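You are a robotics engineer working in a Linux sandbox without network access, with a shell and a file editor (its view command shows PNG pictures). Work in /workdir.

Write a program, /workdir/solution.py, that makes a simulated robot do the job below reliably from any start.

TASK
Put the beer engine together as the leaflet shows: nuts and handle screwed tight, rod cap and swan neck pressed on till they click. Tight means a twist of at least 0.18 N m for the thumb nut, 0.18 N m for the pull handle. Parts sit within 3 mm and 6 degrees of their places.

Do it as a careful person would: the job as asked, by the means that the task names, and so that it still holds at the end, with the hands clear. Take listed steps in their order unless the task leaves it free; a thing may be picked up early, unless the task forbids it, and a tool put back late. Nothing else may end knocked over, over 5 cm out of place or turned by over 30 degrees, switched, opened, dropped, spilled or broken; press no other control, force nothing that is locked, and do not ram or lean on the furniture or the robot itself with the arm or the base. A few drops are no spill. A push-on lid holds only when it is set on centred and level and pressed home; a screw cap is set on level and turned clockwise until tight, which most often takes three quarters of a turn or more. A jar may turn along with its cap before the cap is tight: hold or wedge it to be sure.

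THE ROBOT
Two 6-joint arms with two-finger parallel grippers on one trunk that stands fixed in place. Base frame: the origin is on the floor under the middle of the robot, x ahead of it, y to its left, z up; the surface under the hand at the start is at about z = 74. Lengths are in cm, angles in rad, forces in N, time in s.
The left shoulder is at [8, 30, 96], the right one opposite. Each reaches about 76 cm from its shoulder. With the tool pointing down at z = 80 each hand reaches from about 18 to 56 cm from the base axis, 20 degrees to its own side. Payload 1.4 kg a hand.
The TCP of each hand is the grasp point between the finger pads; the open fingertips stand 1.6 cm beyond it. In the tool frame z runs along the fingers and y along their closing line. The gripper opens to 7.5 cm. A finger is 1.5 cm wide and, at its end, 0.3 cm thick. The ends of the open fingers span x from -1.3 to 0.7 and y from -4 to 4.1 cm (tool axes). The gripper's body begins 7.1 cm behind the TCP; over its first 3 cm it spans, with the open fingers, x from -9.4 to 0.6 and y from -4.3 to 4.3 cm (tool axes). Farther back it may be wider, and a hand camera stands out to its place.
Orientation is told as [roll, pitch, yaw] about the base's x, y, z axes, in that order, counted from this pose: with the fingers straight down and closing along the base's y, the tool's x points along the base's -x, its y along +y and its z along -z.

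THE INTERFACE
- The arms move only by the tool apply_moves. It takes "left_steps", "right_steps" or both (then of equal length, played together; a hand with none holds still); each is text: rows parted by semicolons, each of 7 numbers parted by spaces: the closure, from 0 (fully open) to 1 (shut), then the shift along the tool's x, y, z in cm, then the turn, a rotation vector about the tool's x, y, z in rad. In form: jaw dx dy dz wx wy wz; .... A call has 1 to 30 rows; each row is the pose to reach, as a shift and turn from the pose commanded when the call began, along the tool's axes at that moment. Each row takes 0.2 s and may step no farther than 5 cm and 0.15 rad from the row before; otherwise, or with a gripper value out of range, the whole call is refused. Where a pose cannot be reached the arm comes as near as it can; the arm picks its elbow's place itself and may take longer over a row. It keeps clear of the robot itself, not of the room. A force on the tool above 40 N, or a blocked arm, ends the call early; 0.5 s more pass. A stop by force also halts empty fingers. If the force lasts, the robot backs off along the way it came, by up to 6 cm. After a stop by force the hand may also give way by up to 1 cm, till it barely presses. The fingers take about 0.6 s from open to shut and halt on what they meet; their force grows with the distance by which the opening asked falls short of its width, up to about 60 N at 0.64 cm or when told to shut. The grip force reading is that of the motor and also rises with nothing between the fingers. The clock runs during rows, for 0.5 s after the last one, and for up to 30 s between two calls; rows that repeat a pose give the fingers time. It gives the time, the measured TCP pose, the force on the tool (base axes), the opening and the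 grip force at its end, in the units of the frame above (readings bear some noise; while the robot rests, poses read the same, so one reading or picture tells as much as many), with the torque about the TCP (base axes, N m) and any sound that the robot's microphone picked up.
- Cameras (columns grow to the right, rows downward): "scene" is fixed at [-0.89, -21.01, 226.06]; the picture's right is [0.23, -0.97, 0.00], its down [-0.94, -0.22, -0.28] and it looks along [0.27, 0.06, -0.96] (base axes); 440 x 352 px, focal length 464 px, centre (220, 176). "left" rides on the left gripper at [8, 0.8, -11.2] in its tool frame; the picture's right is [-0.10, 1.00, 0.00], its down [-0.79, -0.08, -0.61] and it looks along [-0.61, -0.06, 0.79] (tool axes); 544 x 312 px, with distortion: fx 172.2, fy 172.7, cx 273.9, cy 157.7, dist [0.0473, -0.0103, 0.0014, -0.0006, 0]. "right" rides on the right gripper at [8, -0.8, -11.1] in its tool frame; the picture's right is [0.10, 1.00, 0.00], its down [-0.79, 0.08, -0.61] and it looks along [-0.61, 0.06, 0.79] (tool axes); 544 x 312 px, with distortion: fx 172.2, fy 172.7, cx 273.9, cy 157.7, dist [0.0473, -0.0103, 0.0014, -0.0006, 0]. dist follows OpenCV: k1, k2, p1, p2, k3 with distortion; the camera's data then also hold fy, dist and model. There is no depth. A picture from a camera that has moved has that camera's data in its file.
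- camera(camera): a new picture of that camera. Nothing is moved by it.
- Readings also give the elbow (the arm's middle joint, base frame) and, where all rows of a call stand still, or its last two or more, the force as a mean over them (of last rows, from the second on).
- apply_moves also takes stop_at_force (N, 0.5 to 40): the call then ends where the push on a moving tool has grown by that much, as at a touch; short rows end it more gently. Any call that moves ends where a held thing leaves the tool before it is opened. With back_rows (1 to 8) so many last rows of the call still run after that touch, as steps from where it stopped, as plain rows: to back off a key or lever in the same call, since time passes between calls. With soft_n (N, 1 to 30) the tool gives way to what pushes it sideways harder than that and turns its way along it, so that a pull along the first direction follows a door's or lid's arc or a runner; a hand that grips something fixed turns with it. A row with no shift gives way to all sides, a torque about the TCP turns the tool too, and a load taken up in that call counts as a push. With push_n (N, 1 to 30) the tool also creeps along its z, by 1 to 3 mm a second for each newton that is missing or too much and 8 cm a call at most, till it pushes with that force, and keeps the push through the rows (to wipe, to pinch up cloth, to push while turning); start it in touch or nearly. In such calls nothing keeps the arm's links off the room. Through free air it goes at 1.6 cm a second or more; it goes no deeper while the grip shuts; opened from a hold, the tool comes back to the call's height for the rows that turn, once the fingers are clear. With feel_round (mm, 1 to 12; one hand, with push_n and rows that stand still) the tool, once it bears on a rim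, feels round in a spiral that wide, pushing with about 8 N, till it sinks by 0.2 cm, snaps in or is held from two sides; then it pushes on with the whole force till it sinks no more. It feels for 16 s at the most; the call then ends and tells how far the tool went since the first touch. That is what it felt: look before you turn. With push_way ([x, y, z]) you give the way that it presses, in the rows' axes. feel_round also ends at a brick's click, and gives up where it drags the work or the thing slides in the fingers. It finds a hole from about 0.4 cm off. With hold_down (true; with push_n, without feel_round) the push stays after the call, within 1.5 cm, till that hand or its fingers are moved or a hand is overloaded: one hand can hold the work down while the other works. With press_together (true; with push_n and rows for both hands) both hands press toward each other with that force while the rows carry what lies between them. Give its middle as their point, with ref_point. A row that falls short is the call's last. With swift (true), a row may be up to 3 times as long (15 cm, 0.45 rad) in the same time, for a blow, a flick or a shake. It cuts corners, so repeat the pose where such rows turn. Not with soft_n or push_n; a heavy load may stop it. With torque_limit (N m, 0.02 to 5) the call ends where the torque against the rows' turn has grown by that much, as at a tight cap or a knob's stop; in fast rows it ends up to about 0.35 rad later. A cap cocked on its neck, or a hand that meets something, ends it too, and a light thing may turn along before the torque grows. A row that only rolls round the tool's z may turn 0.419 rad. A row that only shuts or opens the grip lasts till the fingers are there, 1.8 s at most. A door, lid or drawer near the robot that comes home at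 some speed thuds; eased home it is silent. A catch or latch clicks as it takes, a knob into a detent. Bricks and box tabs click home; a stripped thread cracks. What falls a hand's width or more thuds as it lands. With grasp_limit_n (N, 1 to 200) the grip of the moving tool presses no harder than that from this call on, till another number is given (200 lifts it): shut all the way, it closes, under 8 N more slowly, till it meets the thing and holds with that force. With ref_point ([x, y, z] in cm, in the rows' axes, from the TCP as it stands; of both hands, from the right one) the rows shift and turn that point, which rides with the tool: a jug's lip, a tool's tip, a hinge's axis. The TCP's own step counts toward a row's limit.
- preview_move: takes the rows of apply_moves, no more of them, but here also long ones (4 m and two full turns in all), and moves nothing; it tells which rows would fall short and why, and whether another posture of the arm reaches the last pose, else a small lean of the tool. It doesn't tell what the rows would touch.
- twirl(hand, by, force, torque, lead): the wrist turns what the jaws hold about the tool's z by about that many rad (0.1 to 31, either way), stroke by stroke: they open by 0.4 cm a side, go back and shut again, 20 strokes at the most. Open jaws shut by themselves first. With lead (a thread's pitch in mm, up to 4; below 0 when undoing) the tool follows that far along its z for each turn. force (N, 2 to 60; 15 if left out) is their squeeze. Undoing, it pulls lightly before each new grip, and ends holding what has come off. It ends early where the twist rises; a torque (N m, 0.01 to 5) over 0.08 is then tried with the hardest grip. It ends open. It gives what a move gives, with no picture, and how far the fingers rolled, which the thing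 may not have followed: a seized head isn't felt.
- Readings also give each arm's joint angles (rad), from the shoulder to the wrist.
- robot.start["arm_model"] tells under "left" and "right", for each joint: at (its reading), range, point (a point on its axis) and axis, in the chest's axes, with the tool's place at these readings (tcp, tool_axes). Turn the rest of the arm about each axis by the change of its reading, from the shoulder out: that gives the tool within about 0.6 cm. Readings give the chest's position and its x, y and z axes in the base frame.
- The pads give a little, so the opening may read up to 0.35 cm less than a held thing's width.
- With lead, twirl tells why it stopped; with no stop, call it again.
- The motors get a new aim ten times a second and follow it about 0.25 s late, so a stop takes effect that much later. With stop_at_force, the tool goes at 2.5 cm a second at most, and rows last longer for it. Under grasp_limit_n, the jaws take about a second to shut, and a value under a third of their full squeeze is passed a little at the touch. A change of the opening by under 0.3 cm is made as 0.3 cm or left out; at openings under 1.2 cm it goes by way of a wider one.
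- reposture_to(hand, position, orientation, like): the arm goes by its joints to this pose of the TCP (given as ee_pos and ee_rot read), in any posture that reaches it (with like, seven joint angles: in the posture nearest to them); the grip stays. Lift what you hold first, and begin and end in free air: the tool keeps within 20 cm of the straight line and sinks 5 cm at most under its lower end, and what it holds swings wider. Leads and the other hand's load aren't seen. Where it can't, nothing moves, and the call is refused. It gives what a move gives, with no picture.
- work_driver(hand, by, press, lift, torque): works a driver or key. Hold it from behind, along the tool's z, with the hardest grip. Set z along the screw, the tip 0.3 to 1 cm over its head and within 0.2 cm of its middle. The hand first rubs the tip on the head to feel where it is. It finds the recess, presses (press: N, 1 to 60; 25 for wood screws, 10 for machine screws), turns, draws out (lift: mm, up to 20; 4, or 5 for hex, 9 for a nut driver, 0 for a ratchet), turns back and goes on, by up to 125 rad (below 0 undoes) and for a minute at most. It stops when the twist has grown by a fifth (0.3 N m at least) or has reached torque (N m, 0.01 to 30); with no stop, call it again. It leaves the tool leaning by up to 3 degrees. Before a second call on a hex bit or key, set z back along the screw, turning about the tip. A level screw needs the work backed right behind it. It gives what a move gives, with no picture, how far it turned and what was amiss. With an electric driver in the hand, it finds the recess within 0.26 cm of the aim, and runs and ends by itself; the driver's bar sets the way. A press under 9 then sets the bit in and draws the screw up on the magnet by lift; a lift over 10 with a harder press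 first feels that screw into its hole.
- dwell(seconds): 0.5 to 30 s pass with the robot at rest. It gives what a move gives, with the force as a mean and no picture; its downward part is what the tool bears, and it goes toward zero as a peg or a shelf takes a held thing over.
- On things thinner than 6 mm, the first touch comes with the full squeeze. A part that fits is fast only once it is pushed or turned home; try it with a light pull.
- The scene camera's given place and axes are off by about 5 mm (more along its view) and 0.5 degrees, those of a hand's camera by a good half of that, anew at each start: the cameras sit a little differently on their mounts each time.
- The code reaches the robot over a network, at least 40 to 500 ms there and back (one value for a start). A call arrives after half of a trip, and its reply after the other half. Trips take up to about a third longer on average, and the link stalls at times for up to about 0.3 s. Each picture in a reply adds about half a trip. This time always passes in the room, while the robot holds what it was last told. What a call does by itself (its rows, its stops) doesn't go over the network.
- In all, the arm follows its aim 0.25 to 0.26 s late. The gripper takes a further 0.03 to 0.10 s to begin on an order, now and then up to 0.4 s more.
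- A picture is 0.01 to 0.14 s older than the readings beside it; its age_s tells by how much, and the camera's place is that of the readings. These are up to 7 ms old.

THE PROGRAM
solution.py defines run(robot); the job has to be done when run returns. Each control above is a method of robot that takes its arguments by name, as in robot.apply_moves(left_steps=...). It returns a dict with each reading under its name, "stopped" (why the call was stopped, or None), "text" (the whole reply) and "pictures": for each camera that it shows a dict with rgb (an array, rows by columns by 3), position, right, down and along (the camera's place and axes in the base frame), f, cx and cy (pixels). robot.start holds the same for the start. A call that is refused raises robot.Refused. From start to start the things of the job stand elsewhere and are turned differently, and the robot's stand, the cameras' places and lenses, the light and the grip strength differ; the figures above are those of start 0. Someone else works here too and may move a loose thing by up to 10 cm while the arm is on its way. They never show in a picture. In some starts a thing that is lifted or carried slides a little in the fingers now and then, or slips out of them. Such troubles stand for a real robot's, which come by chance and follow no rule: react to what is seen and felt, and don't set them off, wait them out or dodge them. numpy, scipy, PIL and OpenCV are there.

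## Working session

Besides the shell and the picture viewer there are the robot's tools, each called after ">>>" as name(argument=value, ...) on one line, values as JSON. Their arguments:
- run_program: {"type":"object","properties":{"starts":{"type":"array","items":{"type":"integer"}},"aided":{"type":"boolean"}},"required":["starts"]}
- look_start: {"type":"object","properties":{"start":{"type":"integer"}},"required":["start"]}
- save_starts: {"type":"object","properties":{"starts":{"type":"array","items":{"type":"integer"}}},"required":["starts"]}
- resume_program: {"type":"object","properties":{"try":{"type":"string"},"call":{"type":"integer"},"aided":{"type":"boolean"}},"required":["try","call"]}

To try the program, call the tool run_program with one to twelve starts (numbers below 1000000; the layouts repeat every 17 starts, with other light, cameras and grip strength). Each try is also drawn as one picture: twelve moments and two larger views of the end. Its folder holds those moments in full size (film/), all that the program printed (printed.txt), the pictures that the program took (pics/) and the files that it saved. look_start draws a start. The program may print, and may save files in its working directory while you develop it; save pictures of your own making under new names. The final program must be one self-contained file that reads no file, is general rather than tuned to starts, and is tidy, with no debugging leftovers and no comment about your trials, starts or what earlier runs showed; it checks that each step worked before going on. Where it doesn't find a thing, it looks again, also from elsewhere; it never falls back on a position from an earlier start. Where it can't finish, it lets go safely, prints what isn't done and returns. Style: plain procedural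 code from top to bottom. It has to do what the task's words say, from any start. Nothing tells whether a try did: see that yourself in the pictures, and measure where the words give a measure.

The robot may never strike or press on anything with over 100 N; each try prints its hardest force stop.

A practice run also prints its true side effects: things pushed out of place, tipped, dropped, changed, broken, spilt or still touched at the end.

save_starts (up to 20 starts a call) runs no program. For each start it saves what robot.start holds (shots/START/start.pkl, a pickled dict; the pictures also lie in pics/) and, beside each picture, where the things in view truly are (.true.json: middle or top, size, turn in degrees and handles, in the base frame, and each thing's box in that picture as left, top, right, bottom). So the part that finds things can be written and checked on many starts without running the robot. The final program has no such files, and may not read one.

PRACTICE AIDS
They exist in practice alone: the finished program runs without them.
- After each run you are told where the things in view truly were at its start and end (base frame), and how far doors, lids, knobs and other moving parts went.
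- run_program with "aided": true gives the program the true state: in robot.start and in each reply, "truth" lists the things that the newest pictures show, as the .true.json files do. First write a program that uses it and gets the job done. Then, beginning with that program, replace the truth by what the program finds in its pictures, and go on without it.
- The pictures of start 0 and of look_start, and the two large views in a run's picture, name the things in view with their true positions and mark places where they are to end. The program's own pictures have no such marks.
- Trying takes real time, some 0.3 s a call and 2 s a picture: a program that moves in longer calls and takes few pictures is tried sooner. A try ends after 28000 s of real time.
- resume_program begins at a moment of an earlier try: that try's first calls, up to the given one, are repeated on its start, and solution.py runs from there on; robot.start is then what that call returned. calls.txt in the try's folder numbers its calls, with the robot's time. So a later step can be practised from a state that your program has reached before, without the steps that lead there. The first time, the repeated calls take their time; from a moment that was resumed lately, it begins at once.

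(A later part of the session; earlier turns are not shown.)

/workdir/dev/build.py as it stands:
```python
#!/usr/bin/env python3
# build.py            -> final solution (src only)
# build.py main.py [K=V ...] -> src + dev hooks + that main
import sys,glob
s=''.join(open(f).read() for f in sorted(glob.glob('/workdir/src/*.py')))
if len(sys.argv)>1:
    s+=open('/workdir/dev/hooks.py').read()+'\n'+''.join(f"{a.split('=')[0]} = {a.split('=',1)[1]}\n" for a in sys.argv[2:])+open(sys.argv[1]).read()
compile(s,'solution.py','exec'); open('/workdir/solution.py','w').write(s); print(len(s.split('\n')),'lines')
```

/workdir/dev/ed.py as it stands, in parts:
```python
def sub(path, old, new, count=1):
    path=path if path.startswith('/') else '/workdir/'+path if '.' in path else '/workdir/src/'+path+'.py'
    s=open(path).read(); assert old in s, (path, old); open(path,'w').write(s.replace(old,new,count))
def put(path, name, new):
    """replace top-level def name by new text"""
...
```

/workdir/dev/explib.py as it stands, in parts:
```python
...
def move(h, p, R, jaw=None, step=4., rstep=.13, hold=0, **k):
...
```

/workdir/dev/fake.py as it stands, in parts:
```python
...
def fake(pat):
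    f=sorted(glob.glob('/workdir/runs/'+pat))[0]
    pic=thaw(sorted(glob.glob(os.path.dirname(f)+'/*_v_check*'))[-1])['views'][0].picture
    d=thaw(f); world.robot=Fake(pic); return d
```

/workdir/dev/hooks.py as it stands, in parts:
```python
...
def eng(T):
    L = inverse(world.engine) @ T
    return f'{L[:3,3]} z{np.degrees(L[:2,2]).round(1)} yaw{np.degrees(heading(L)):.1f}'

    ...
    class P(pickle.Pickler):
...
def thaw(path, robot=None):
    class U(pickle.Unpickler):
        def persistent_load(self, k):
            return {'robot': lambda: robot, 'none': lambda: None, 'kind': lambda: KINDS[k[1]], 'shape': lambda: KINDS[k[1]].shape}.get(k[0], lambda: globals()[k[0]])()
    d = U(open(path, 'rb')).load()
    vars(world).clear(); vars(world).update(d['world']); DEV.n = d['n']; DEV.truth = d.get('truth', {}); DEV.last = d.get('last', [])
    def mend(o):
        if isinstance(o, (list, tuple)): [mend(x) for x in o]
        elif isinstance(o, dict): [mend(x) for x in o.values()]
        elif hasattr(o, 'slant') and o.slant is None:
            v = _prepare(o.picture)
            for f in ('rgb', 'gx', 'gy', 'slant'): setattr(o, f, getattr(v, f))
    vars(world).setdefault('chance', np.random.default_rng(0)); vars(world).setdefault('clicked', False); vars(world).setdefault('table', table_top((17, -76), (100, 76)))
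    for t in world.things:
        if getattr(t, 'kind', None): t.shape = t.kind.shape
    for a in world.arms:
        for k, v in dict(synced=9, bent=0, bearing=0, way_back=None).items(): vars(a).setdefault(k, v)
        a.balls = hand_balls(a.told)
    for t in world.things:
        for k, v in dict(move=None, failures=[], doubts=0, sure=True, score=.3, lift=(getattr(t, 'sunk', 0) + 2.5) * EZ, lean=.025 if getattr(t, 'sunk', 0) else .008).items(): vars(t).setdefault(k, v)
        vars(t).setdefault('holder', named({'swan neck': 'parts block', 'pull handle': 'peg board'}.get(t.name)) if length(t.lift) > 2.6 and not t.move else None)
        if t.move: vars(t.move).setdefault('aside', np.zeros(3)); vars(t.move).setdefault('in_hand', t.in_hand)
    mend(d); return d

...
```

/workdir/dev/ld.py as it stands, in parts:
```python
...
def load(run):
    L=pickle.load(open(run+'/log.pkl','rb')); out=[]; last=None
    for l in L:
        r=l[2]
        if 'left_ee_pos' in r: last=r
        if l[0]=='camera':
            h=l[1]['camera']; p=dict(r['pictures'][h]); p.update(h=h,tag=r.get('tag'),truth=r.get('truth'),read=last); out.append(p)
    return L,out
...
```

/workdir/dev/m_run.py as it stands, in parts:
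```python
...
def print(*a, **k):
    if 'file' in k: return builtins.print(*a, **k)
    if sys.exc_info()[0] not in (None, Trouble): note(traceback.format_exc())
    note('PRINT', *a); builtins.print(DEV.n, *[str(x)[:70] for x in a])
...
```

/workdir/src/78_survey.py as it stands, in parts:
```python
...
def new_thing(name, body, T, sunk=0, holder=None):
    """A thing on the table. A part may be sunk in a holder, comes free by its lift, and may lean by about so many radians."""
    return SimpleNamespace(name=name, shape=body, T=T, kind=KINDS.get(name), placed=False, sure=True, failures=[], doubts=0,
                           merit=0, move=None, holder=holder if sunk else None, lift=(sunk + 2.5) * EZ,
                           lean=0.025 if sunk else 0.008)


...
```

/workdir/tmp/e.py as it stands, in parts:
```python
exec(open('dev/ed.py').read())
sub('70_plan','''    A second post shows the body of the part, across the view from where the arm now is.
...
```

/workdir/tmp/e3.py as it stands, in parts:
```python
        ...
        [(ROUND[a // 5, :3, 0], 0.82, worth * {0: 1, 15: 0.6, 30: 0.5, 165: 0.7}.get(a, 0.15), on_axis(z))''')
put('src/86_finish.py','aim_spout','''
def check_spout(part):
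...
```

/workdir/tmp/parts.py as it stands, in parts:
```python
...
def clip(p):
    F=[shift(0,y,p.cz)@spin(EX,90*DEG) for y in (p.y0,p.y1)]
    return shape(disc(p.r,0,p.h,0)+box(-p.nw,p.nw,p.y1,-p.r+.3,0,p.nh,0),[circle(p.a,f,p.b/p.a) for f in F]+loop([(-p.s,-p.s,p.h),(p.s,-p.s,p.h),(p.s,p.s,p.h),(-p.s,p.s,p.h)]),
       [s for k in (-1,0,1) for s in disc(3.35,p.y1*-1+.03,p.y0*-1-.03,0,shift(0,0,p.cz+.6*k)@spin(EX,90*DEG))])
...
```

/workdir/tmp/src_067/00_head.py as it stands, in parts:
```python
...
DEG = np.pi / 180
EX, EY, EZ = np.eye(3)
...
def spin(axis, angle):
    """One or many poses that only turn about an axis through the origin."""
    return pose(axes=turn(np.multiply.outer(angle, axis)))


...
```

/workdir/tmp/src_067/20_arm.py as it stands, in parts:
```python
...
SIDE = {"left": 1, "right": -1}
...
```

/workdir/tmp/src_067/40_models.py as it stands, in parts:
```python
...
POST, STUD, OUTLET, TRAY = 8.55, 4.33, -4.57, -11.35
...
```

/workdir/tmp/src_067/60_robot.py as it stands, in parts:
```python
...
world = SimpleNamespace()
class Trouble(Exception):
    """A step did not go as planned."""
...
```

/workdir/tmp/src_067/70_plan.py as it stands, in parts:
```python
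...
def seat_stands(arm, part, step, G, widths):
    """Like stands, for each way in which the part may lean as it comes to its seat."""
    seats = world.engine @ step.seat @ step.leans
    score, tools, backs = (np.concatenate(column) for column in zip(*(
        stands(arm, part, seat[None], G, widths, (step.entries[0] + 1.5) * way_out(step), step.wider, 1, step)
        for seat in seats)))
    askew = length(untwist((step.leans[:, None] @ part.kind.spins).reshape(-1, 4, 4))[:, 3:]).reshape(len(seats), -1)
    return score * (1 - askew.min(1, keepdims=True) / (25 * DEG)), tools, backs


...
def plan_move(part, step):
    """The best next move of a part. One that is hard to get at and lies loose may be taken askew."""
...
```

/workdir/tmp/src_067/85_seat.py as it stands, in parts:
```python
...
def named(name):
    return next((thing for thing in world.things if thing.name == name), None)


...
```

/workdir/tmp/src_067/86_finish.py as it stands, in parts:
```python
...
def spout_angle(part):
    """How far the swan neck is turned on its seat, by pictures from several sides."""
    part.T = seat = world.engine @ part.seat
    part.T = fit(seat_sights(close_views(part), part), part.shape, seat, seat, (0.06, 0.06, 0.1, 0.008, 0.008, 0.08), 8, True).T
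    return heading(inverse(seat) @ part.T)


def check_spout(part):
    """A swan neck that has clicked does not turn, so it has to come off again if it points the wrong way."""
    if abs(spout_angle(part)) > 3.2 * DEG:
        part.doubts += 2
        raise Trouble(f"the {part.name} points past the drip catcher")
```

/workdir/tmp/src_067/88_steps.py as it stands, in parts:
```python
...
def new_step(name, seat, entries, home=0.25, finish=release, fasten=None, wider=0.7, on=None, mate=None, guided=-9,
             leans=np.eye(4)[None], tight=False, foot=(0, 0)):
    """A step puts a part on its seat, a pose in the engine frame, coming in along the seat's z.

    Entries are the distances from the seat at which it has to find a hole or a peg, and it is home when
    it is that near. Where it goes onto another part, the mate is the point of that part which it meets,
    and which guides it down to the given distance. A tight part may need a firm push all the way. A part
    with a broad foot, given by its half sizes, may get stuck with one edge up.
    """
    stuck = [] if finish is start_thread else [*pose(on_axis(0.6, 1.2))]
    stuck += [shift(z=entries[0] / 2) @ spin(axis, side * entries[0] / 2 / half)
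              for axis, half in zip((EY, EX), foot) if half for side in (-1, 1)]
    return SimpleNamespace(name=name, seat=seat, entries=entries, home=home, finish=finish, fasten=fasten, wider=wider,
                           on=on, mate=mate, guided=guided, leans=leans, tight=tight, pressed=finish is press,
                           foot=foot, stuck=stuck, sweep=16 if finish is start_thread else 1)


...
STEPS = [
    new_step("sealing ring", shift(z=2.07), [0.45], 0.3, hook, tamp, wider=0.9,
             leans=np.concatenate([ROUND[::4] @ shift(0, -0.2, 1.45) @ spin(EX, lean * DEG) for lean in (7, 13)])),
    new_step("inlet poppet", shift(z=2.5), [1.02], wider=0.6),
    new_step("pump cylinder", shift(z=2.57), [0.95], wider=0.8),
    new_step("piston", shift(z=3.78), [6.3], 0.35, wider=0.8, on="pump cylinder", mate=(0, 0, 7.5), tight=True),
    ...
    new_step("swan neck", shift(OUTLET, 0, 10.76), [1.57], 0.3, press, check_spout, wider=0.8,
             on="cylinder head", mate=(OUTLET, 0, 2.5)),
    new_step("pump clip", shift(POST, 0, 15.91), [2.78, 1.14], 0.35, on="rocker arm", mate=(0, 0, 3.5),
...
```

View /workdir/tmp/a.png

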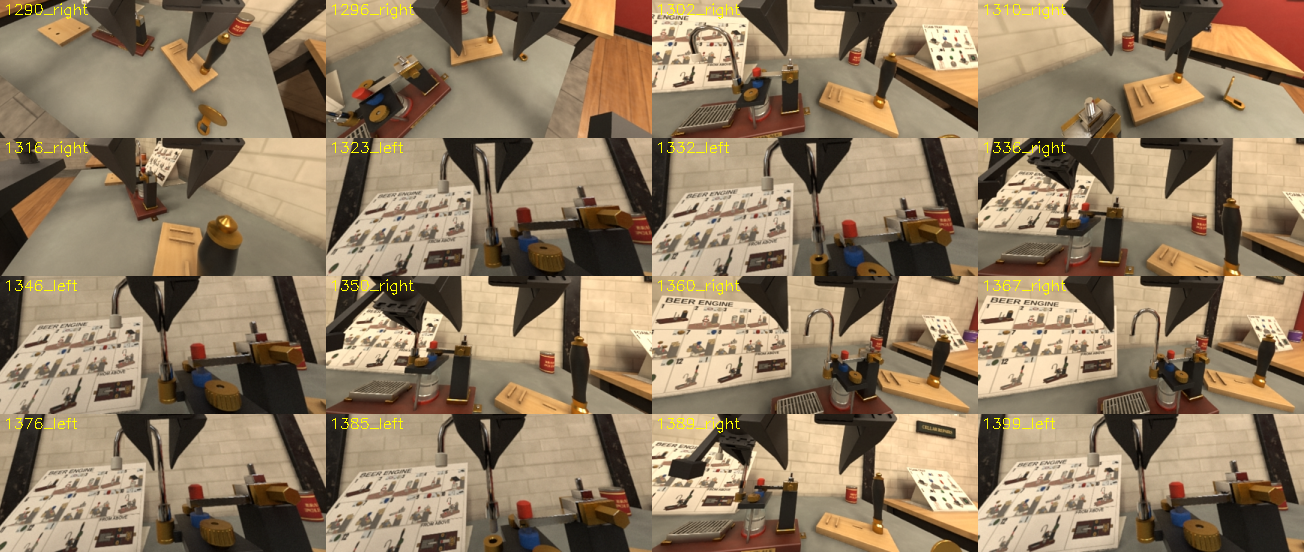

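```bash
cd /workdir && python3 - <<'EOF'
import re,glob
for run in sorted(glob.glob('runs/061_start*')+glob.glob('runs/057_start*')+glob.glob('runs/06[56]_start*')):
    out=[];ms=[]
    for l in open(run+'/log.txt'):
        if 'PLAN swan neck' in l:
            m=re.search(r'neck (\w+).*tilt (\S+) az (\S+) G \[(.*)\]',l); out.append(f"{m[1][0]} t{m[2]} az{m[3]} z{m[4].split()[-1]}"); ms=[]
        elif 'measure swan neck' in l:
            m=re.search(r'yaw(-?[\d.]+).*true tilt \S+ yaw (\S+)',l)
            if m: ms.append(f"{float(m[1]):+.1f}/{float(m[2])+90:+.0f}")
        elif 'SPOUT' in l:
            m=re.search(r'SPOUT (\S+).*true tilt \S+ yaw (\S+)',l)
            out.append(' '.join(ms[-4:])+(f" => {float(m[1]):+.1f}/{float(m[2])+90:+.0f} |" if m else ' ?'))
    print(run[-3:],' '.join(out))
EOF
```

```text
100 l t80 az-0 z8.42 +0.1/+1 +0.2/+1 -0.1/+1 -0.3/+2 => +2.8/+2 |
101 l t70 az-0 z8.8 +0.1/+0 +0.1/+0 -0.2/+0 -0.3/+0 => +0.5/+0 |
t85 l t65 az-0 z8.9 +0.5/+0 -0.1/-1 -0.3/+0 +0.1/+0 => +1.2/+0 |
t87 l t60 az-0 z8.99 -0.1/+1 -0.2/+1 -0.1/+2 +0.1/+2 => +1.2/+2 |
t88 l t60 az-0 z8.99 -0.5/-3 -0.5/-2 -0.5/-2 -0.0/-1 => -0.5/-1 |
t90 l t60 az-0 z8.99 -0.0/+1 -0.4/+1 +0.3/+2 +0.8/+3 => +2.6/+3 |
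t92 l t60 az-0 z8.99 -0.4/+2 -0.4/+3 -0.1/+3 +0.8/+3 => +4.5/+3 | r t60 az-0 z8.99 +0.6/-1 +0.5/-1 -0.4/-2 -0.1/-1 => -0.1/-1 |
t93 l t60 az-0 z8.99 -0.1/+0 +0.1/+1 +0.1/+1 +0.8/+1 => +1.4/+1 |
t94 l t60 az-0 z8.99 -0.3/+2 -0.5/+2 -0.4/+3 +0.8/+3 => +3.4/+3 | l t60 az-0 z8.99 -0.5/+2 -0.1/+3 +0.1/+4 +0.6/+4 => +3.4/+4 | l t60 az-0 z8.99 -0.3/+2 -0.2/+3 -0.1/+3 +1.2/+3 => +3.2/+3 | l t60 az-0 z8.99 -0.6/+2 -0.6/+2 -0.2/+2 +0.2/+3 => +2.4/+3 |
t96 l t65 az-0 z8.9 -0.4/+1 -1.0/+1 +0.1/+3 +0.5/+3 => +4.2/+3 | r t60 az-0 z8.99 -0.0/-1 -1.0/-1 -0.3/+0 -0.1/+0 => +0.3/+0 |
t97 l t60 az-0 z8.99 -0.2/+1 -0.3/+1 +0.4/+2 +0.2/+2 => +2.7/+2 |
t99 l t60 az-0 z8.99 +0.2/-1 -1.6/-2 -1.2/+0 -0.8/+1 => +0.6/+1 | +0.2/-1 -1.6/-2 -1.2/+0 -0.8/+1 => -0.5/+1 | +0.2/-1 -1.6/-2 -1.2/+0 -0.8/+1 => -0.6/+1 |
122 l t60 az-0 z8.99 +0.1/+0 +1.1/+0 -0.9/-1 -1.2/-1 => +0.1/-1 |
123 l t60 az-0 z8.99 -0.1/+4 +0.2/+5 +0.9/+5 +1.1/+5 => +5.5/+5 | r t60 az-0 z8.99 -0.0/+0 +0.7/+0 -0.2/-1 -0.4/-1 => +0.8/-1 |
124 l t60 az-0 z8.99 -0.0/+1 -0.0/+1 -1.4/-1 -0.2/+0 => +0.3/+0 |
125 l t60 az-0 z8.99 +0.0/+2 -0.4/+2 -0.4/+3 +0.8/+3 => +3.3/+3 | r t70 az-0 z8.8 r t90 az-0 z8.4 -0.2/-1 -0.4/-1 +0.0/+0 +0.1/-1 => -0.8/-1 |
126 l t60 az-0 z8.99 -0.4/+0 -0.4/+1 -0.1/+2 -0.2/+2 => +1.2/+2 |
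127 l t60 az-0 z8.99 -0.2/+0 -0.2/+0 +0.3/+1 +0.7/+1 => +1.8/+1 |
128 l t60 az-0 z8.99 -0.6/-1 -0.3/+0 +0.2/+1 +0.0/+1 => +1.8/+1 |
129 l t60 az-0 z8.99 +0.2/+4 +0.4/+4 +0.6/+4 +0.4/+4 => +2.7/+4 |
130 l t65 az-0 z8.9 -0.4/+0 -0.6/+0 -0.3/+1 -0.3/+1 => +2.2/+1 |
131 l t60 az-0 z8.99 +0.2/+2 +0.0/+2 +0.1/+3 +1.1/+3 => +2.1/+3 |
132 l t60 az-0 z8.99 -0.1/+2 +1.0/+2 +0.6/+2 +0.4/+2 => +2.0/+2 |
133 l t60 az-0 z8.99 +0.2/+3 +0.4/+3 -0.2/+2 +1.0/+2 => +2.8/+2 |
126 l t60 az-0 z8.99 +0.0/+2 -0.1/+2 +0.5/+3 +0.5/+3 => +2.4/+3 |
130 l t65 az-0 z8.9 -0.4/+0 +0.0/+0 -0.4/+0 -0.6/+0 => +0.9/+0 |
```

```bash
cd /workdir && for f in stands best_move; do awk "/^def $f\\(/{p=1;print;next} p&&/^(def |# ---|@)/{exit} p" src/70_plan.py | grep -v '^$' | cut -c1-170; done; grep -n "leans" src/*.py | cut -c1-120
```

```text
def stands(arm, part, places, G, widths, rise, wider, thin=1, step=None):
    """For each place of the part and each grip, how well the hand can hold it there and bring it there.
    Rise is the shift by which the part leaves its place, and the jaws open by wider to let go. For a step, the hand
    should see the seat, leave room for the other to watch, be free to turn a threaded part, and press with a short lever
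    on its weak wrist. Gives the scores, the tool poses and the shifts by which the open hand backs off, each for the part's
    best spin.
    """
    spins = part.kind.spins[::thin] if len(part.kind.spins) > 2 else part.kind.spins
    grid = (len(places), len(G), len(spins))
    tools = (places[:, None, None] @ spins @ G[:, None]).reshape(-1, 4, 4)
    place, grip, _ = np.unravel_index(np.arange(len(tools)), grid)
    shut, wide, around = widths[grip], np.minimum(widths[grip] + wider, OPEN), obstacles(part)
    corners = [(0, 0, 1.4), (-9, 4, -7), (-9, -4, -7), arm.mount[:3, 3], (0, 0, -16)]
    score = 1.0 * (carry(tools, corners)[..., 2].min(1) > TABLE)
    narrow(score, lambda i: ease(arm, tools[i], wide[i], around))
    score = np.minimum.accumulate([np.roll(score.reshape(grid), k, 2) for k in range(step.sweep if step else 1)]).mean(0).ravel()
    for share in np.linspace(1, 0, int(length(rise) / 1.5) + 1, endpoint=False):
        narrow(score, lambda i: ease(arm, pose(share * rise) @ tools[i], shut[i], around))
    def backing(i, way):
        backed = pose(way[i]) @ tools[i]
        local = carry(inverse(places[place[i]]) @ backed, jaw_balls(arm, wide[i]))
        return ease(arm, backed, wide[i], around) * (gaps(part.shape, local, arm.balls[:, 3], 0.2) > 0.12)
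    backs = np.stack([-3.5 * tools[:, :3, 2], 3.5 * unit(EZ - 0.4 * tools[:, :3, 2])])
    ways = np.stack([score, 0.95 * score])
    for scores, back in zip(ways, backs):
        for share in (1, 0.25, 0.6):
            narrow(scores, lambda i: backing(i, share * back))
    roomy = 1.05 * ways.max(0)
    narrow(roomy, lambda i: roomy[i] * (0.95 + 0.05 * np.clip(slack(arm, angles(arm, tools[i])), 0, 1)))
    loose = [(thing.shape, thing.T) for thing in world.things if thing.kind and not thing.placed and thing is not part]
    if loose:
        narrow(roomy, lambda i: roomy[i] * (0.6 + 0.2 * clearance(arm, angles(arm, tools[i]), wide[i], gather(loose), most=2)))
    if step:
        _, down, depth = (inverse(tools @ arm.mount) @ places[0])[:, :3, 3].T
        roomy /= np.maximum(np.arctan2(-down, depth) / 0.7, 1) ** 2
        roomy *= 1 - 0.8 * np.maximum(SIDE[arm.side] * tools[:, 1, 2], 0) ** 2
    if step and any(step.foot):  # A broad part hides the engine's end, so the camera has to face the rest of it.
        roomy *= np.clip(in_picture(arm, tools, carry(world.engine, BASE.edges[::20, :3])).mean(1) / 0.5, 0.4, 1) ** 2
    if step and rise[2] < 1:  # The camera cannot tell where a pin points that it sees end-on.
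        roomy *= np.clip(length(np.cross(unit((tools @ arm.mount - places[0])[:, :3, 3]), unit(rise))) / 0.3, 0.4, 1) ** 2
    elif step and (step.pressed or step.tight):
        narrow(roomy, lambda i: roomy[i] / np.maximum(100 * length(wind_up(arm, angles(arm, tools[i]), EZ)), 0.6) ** 2)
    best = roomy.reshape(grid).argmax(2) + grid[2] * np.arange(grid[0] * grid[1]).reshape(grid[:2])
    return roomy[best], tools[best], backs[ways.argmax(0)[best], best]
def best_move(part, step, swivel):
    """The next move of a part toward its seat: straight there, or to a spot where it can be gripped anew.
    The hand comes to the part askew by the swivel, and the part turns into line as the jaws shut.
    """
    options, values = [], {}
    for arm in world.arms:
        G, widths, worth = grips(part.kind, arm)
        for failed in part.failures:
            worth = worth * (1 - 0.6 * (failed.arm is arm) * np.exp(-(pace(G, failed.G) / 6) ** 2))
        askew = inverse(part.T) @ turned(part.T @ G, pose((part.T @ G @ shift(z=0.7))[:, :3, 3]), swivel)
        take = [column[0] for column in stands(arm, part, part.T[None], askew, widths, part.lift, 1.4)]
        outward = pose(1.5 * unit((part.T - arm.home)[:3, 3] + 24 * EX) * (1, 1, 0))
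        take[0] *= np.where(slack(arm, angles(arm, outward @ pose(part.lift) @ take[1])) > 0, 1, 0.4) * (1 - 1.5 * abs(swivel))
        score, tools, backs = seat_stands(arm, part, step, G, widths)
        values[arm.side] = take, (score * worth).max(0), worth
        score = score * worth * take[0]
        best = np.unravel_index(score.argmax(), score.shape)
        options.append((score[best], arm, best[1], tools[best], backs[best], True))
    ideal = max(seated.max() for _, seated, _ in values.values())
    if max(option[0] for option in options) < 0.35 * ideal:
        options += detours(part, values)
    score, arm, grip, tool, back, final = max(options, key=lambda option: option[0])
    take, (G, widths, _) = values[arm.side][0], grips(part.kind, arm)
    return SimpleNamespace(arm=arm, width=widths[grip], take=take[1][grip], approach=take[2][grip], easy=take[0][grip] > 0.5,
                           place=tool @ inverse(G[grip]), G=G[grip], back=back, final=final, score=score)
src/70_plan.py:231:    seats = world.engine @ step.seat @ step.leans
src/70_plan.py:235:    askew = length(untwist((step.leans[:, None] @ part.kind.spins).reshape(-1, 4, 4))[:, 3:]).reshape
src/88_steps.py:6:             leans=np.eye(4)[None], tight=False, foot=(0, 0)):
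src/88_steps.py:18:                           on=on, mate=mate, guided=guided, leans=leans, tight=tight, pressed=finish 
src/88_steps.py:29:             leans=np.concatenate([ROUND[::4] @ shift(0, -0.2, 1.45) @ spin(EX, lean * DEG) for lean 
src/88_steps.py:40:    new_step("drip catcher", shift(-11.2, 0.04, 2.07), [0.62], 0.25, lodge, leans=hinged(0, 5, 10, 15
src/88_steps.py:44:             leans=np.concatenate([hinged(0, 3) @ spin(EZ, yaw * DEG) for yaw in (-3, 0, 3)])),
```

```bash
cd /workdir && diff -rq src tmp/src_067; python3 - <<'EOF'
exec(open('dev/ed.py').read())
sub('70_plan','''    """Like stands, for each way in which the part may lean as it comes to its seat."""
    seats = world.engine @ step.seat @ step.leans
''','''    """Like stands, for each way in which the part may lean as it comes to its seat. The aim makes up for the hand's misses."""
    aim = step.overturn * SIDE[arm.side] - 0.8 * sum(angle for side, angle in part.misses if side == arm.side)
    seats = world.engine @ step.seat @ spin(EZ, aim) @ step.leans
''')
put('86_finish','check_spout','''
def check_spout(part):
    """A swan neck that has clicked does not turn, so it has to come off again if it points the wrong way."""
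    angle = spout_angle(part)
    if abs(angle) > min(3.2 + 0.4 * len(part.misses), 5.2) * DEG:
        part.misses.append((part.move.arm.side, np.clip(angle, -5 * DEG, 5 * DEG)))
        part.doubts += 2
        raise Trouble(f"the {part.name} points past the drip catcher")
''')
sub('78_survey','''merit=0, move=None, holder=holder if sunk else None, lift''','''misses=[], merit=0, move=None, holder=holder if sunk else None, lift''')
sub('88_steps','''tight=False, foot=(0, 0)):''','''tight=False, foot=(0, 0), overturn=0):''')
sub('88_steps','''may get stuck with one edge up.
''','''may get stuck with one edge up. The overturn makes up for how
    the cameras misjudge the heading of a part in the left hand; in the right one it is the other way.
''')
sub('88_steps','''foot=foot, stuck=stuck,''','''foot=foot, overturn=overturn, stuck=stuck,''')
sub('88_steps','''on="cylinder head", mate=(OUTLET, 0, 2.5)),''','''on="cylinder head", mate=(OUTLET, 0, 2.5), overturn=-1.4 * DEG),''')
sub('dev/hooks.py','dict(move=None, failures=[],','dict(move=None, misses=[], failures=[],')
EOF
grep -n "^SIDE\b" src/*.py; tail -c 200 src/86_finish.py; python3 dev/build.py
cat > tmp/t.py <<'EOF'
exec(open('dev/fake.py').read())
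d=fake('061_start123/ck/*before_12*'); part=named('swan neck'); step=STEPS[12]; part.seat=step.seat; step.support=named(step.on)
for misses in ([],[('left',4*DEG)]):
    part.misses=misses; m=plan_move(part,step); print(m.arm.side, eng(m.place))
EOF
OMP_NUM_THREADS=1 python3 tmp/t.py 2>&1 | tail -4
python3 - <<'EOF'
import glob,os,cv2,json,numpy as np
def tile(f,focus,half,n=260):
    j=json.load(open(f[:-4]+'.json')); C=np.array([j[k] for k in ('right','down','along')]); eye=np.array(j['position'])
    d=focus-eye; D=np.linalg.norm(d); d/=D; r=np.cross(d,[0,0,1]); r/=np.linalg.norm(r); dn=np.cross(d,r)
    g=np.linspace(-half,half,n); P=(focus+g[None,:,None]*r+g[:,None,None]*dn-eye)@C.T
    if P[...,2].min()<1: return None
    uv=cv2.projectPoints(P.reshape(-1,3),np.zeros(3),np.zeros(3),np.array([[j['f'],0,j['cx']],[0,j['fy'],j['cy']],[0,0,1.]]),np.array(j['dist'],float))[0].reshape(n,n,2).astype('f4')
    if not (0<uv[n//2,n//2,0]<544 and 0<uv[n//2,n//2,1]<312): return None
    im=cv2.remap(cv2.imread(f),uv,None,cv2.INTER_CUBIC); im=(255*(im/255.)**.7).astype('u1'); cv2.putText(im,f.split('start')[1][:3]+' '+os.path.basename(f)[:-4],(3,14),0,.5,(0,255,255),1); return im
def pics(s): return sorted(glob.glob(f'runs/067_start{s}/pics/*[tf].png'),key=lambda f:int(os.path.basename(f).split('_')[0]))
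ims=[t for t in (tile(f,np.array([57,2.5,77.5]),5) for f in pics(157)[60:190]) if t is not None]
ims=[ims[i] for i in np.linspace(0,len(ims)-1,10).astype(int)]
for s in (154,155):
    ts=[t for t in (tile(f,np.array([52,13,85.]),12) for f in pics(s)[-60:]) if t is not None]
    ims+=[ts[i] for i in np.linspace(0,len(ts)-1,5).astype(int)]
cv2.imwrite('tmp/a.png',np.vstack([np.hstack(ims[i:i+5]) for i in range(0,20,5)]))
EOF
```

```text
src/20_arm.py:5:SIDE = {"left": 1, "right": -1}
isses), 5.2) * DEG:
        part.misses.append((part.move.arm.side, np.clip(angle, -5 * DEG, 5 * DEG)))
        part.doubts += 2
        raise Trouble(f"the {part.name} points past the drip catcher")
2625 lines
PLAN swan neck left score 0.51 final True width 0.82 tilt 60 az -1 G [-0.   -1.05  8.99]
left [-4.57  0.   10.76] z[-0.  0.] yaw-1.4
PLAN swan neck left score 0.49 final True width 0.82 tilt 60 az -5 G [-0.   -1.05  8.99]
left [-4.57  0.   10.76] z[0. 0.] yaw-4.6
```

View /workdir/tmp/a.png

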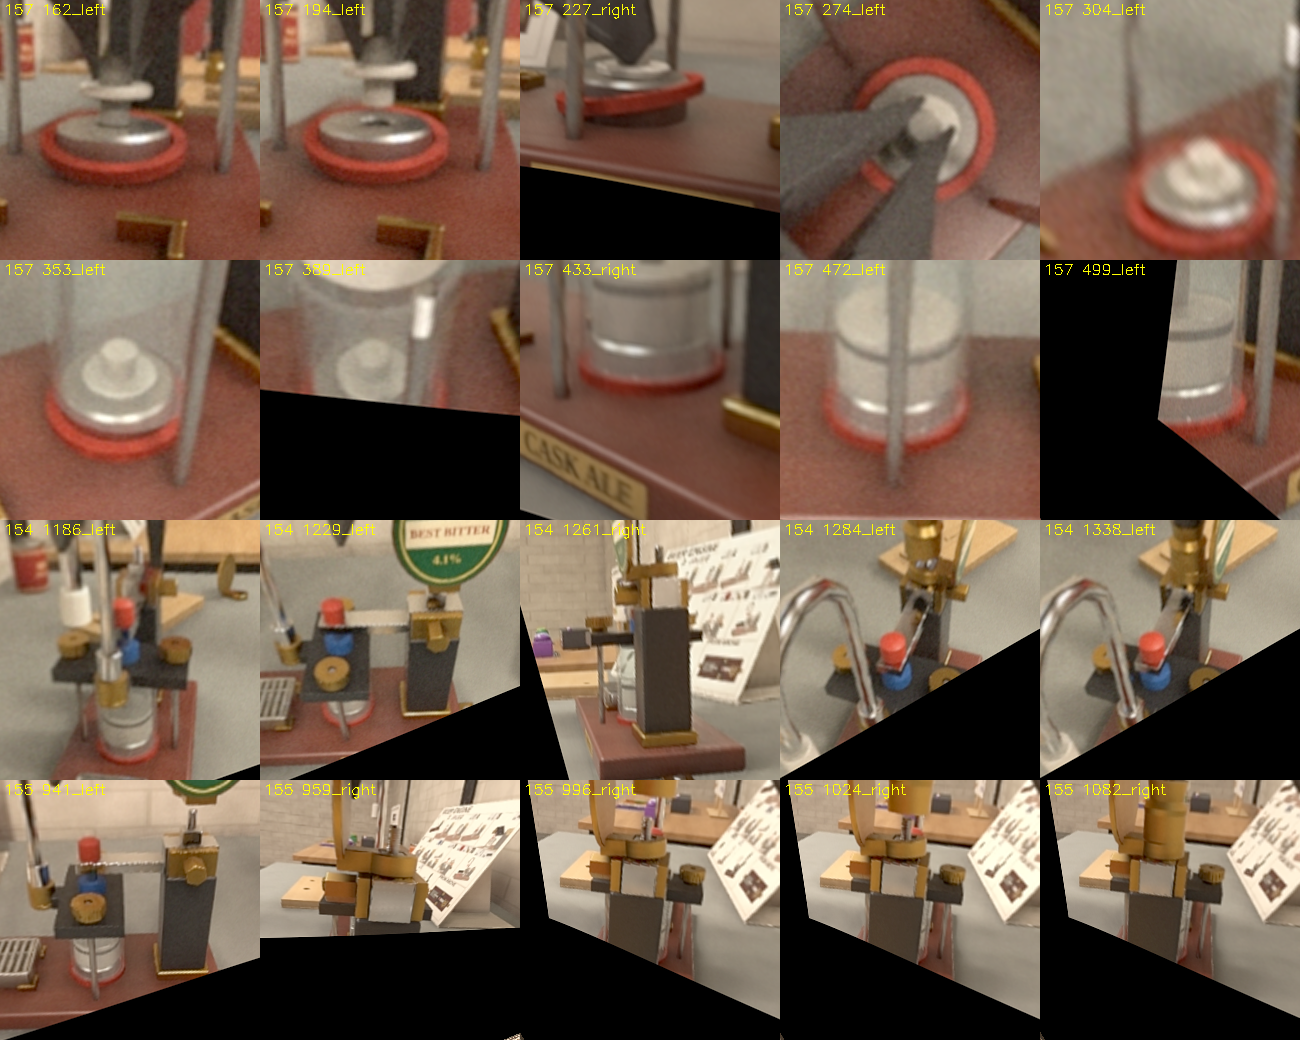

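```bash
cd /workdir && python3 dev/build.py && rm -rf tmp/src_068 && cp -r src tmp/src_068
md5sum solution.py
```

```text
2625 lines
e45845982ca6c00f61d0c3b9a9007620  solution.py
```

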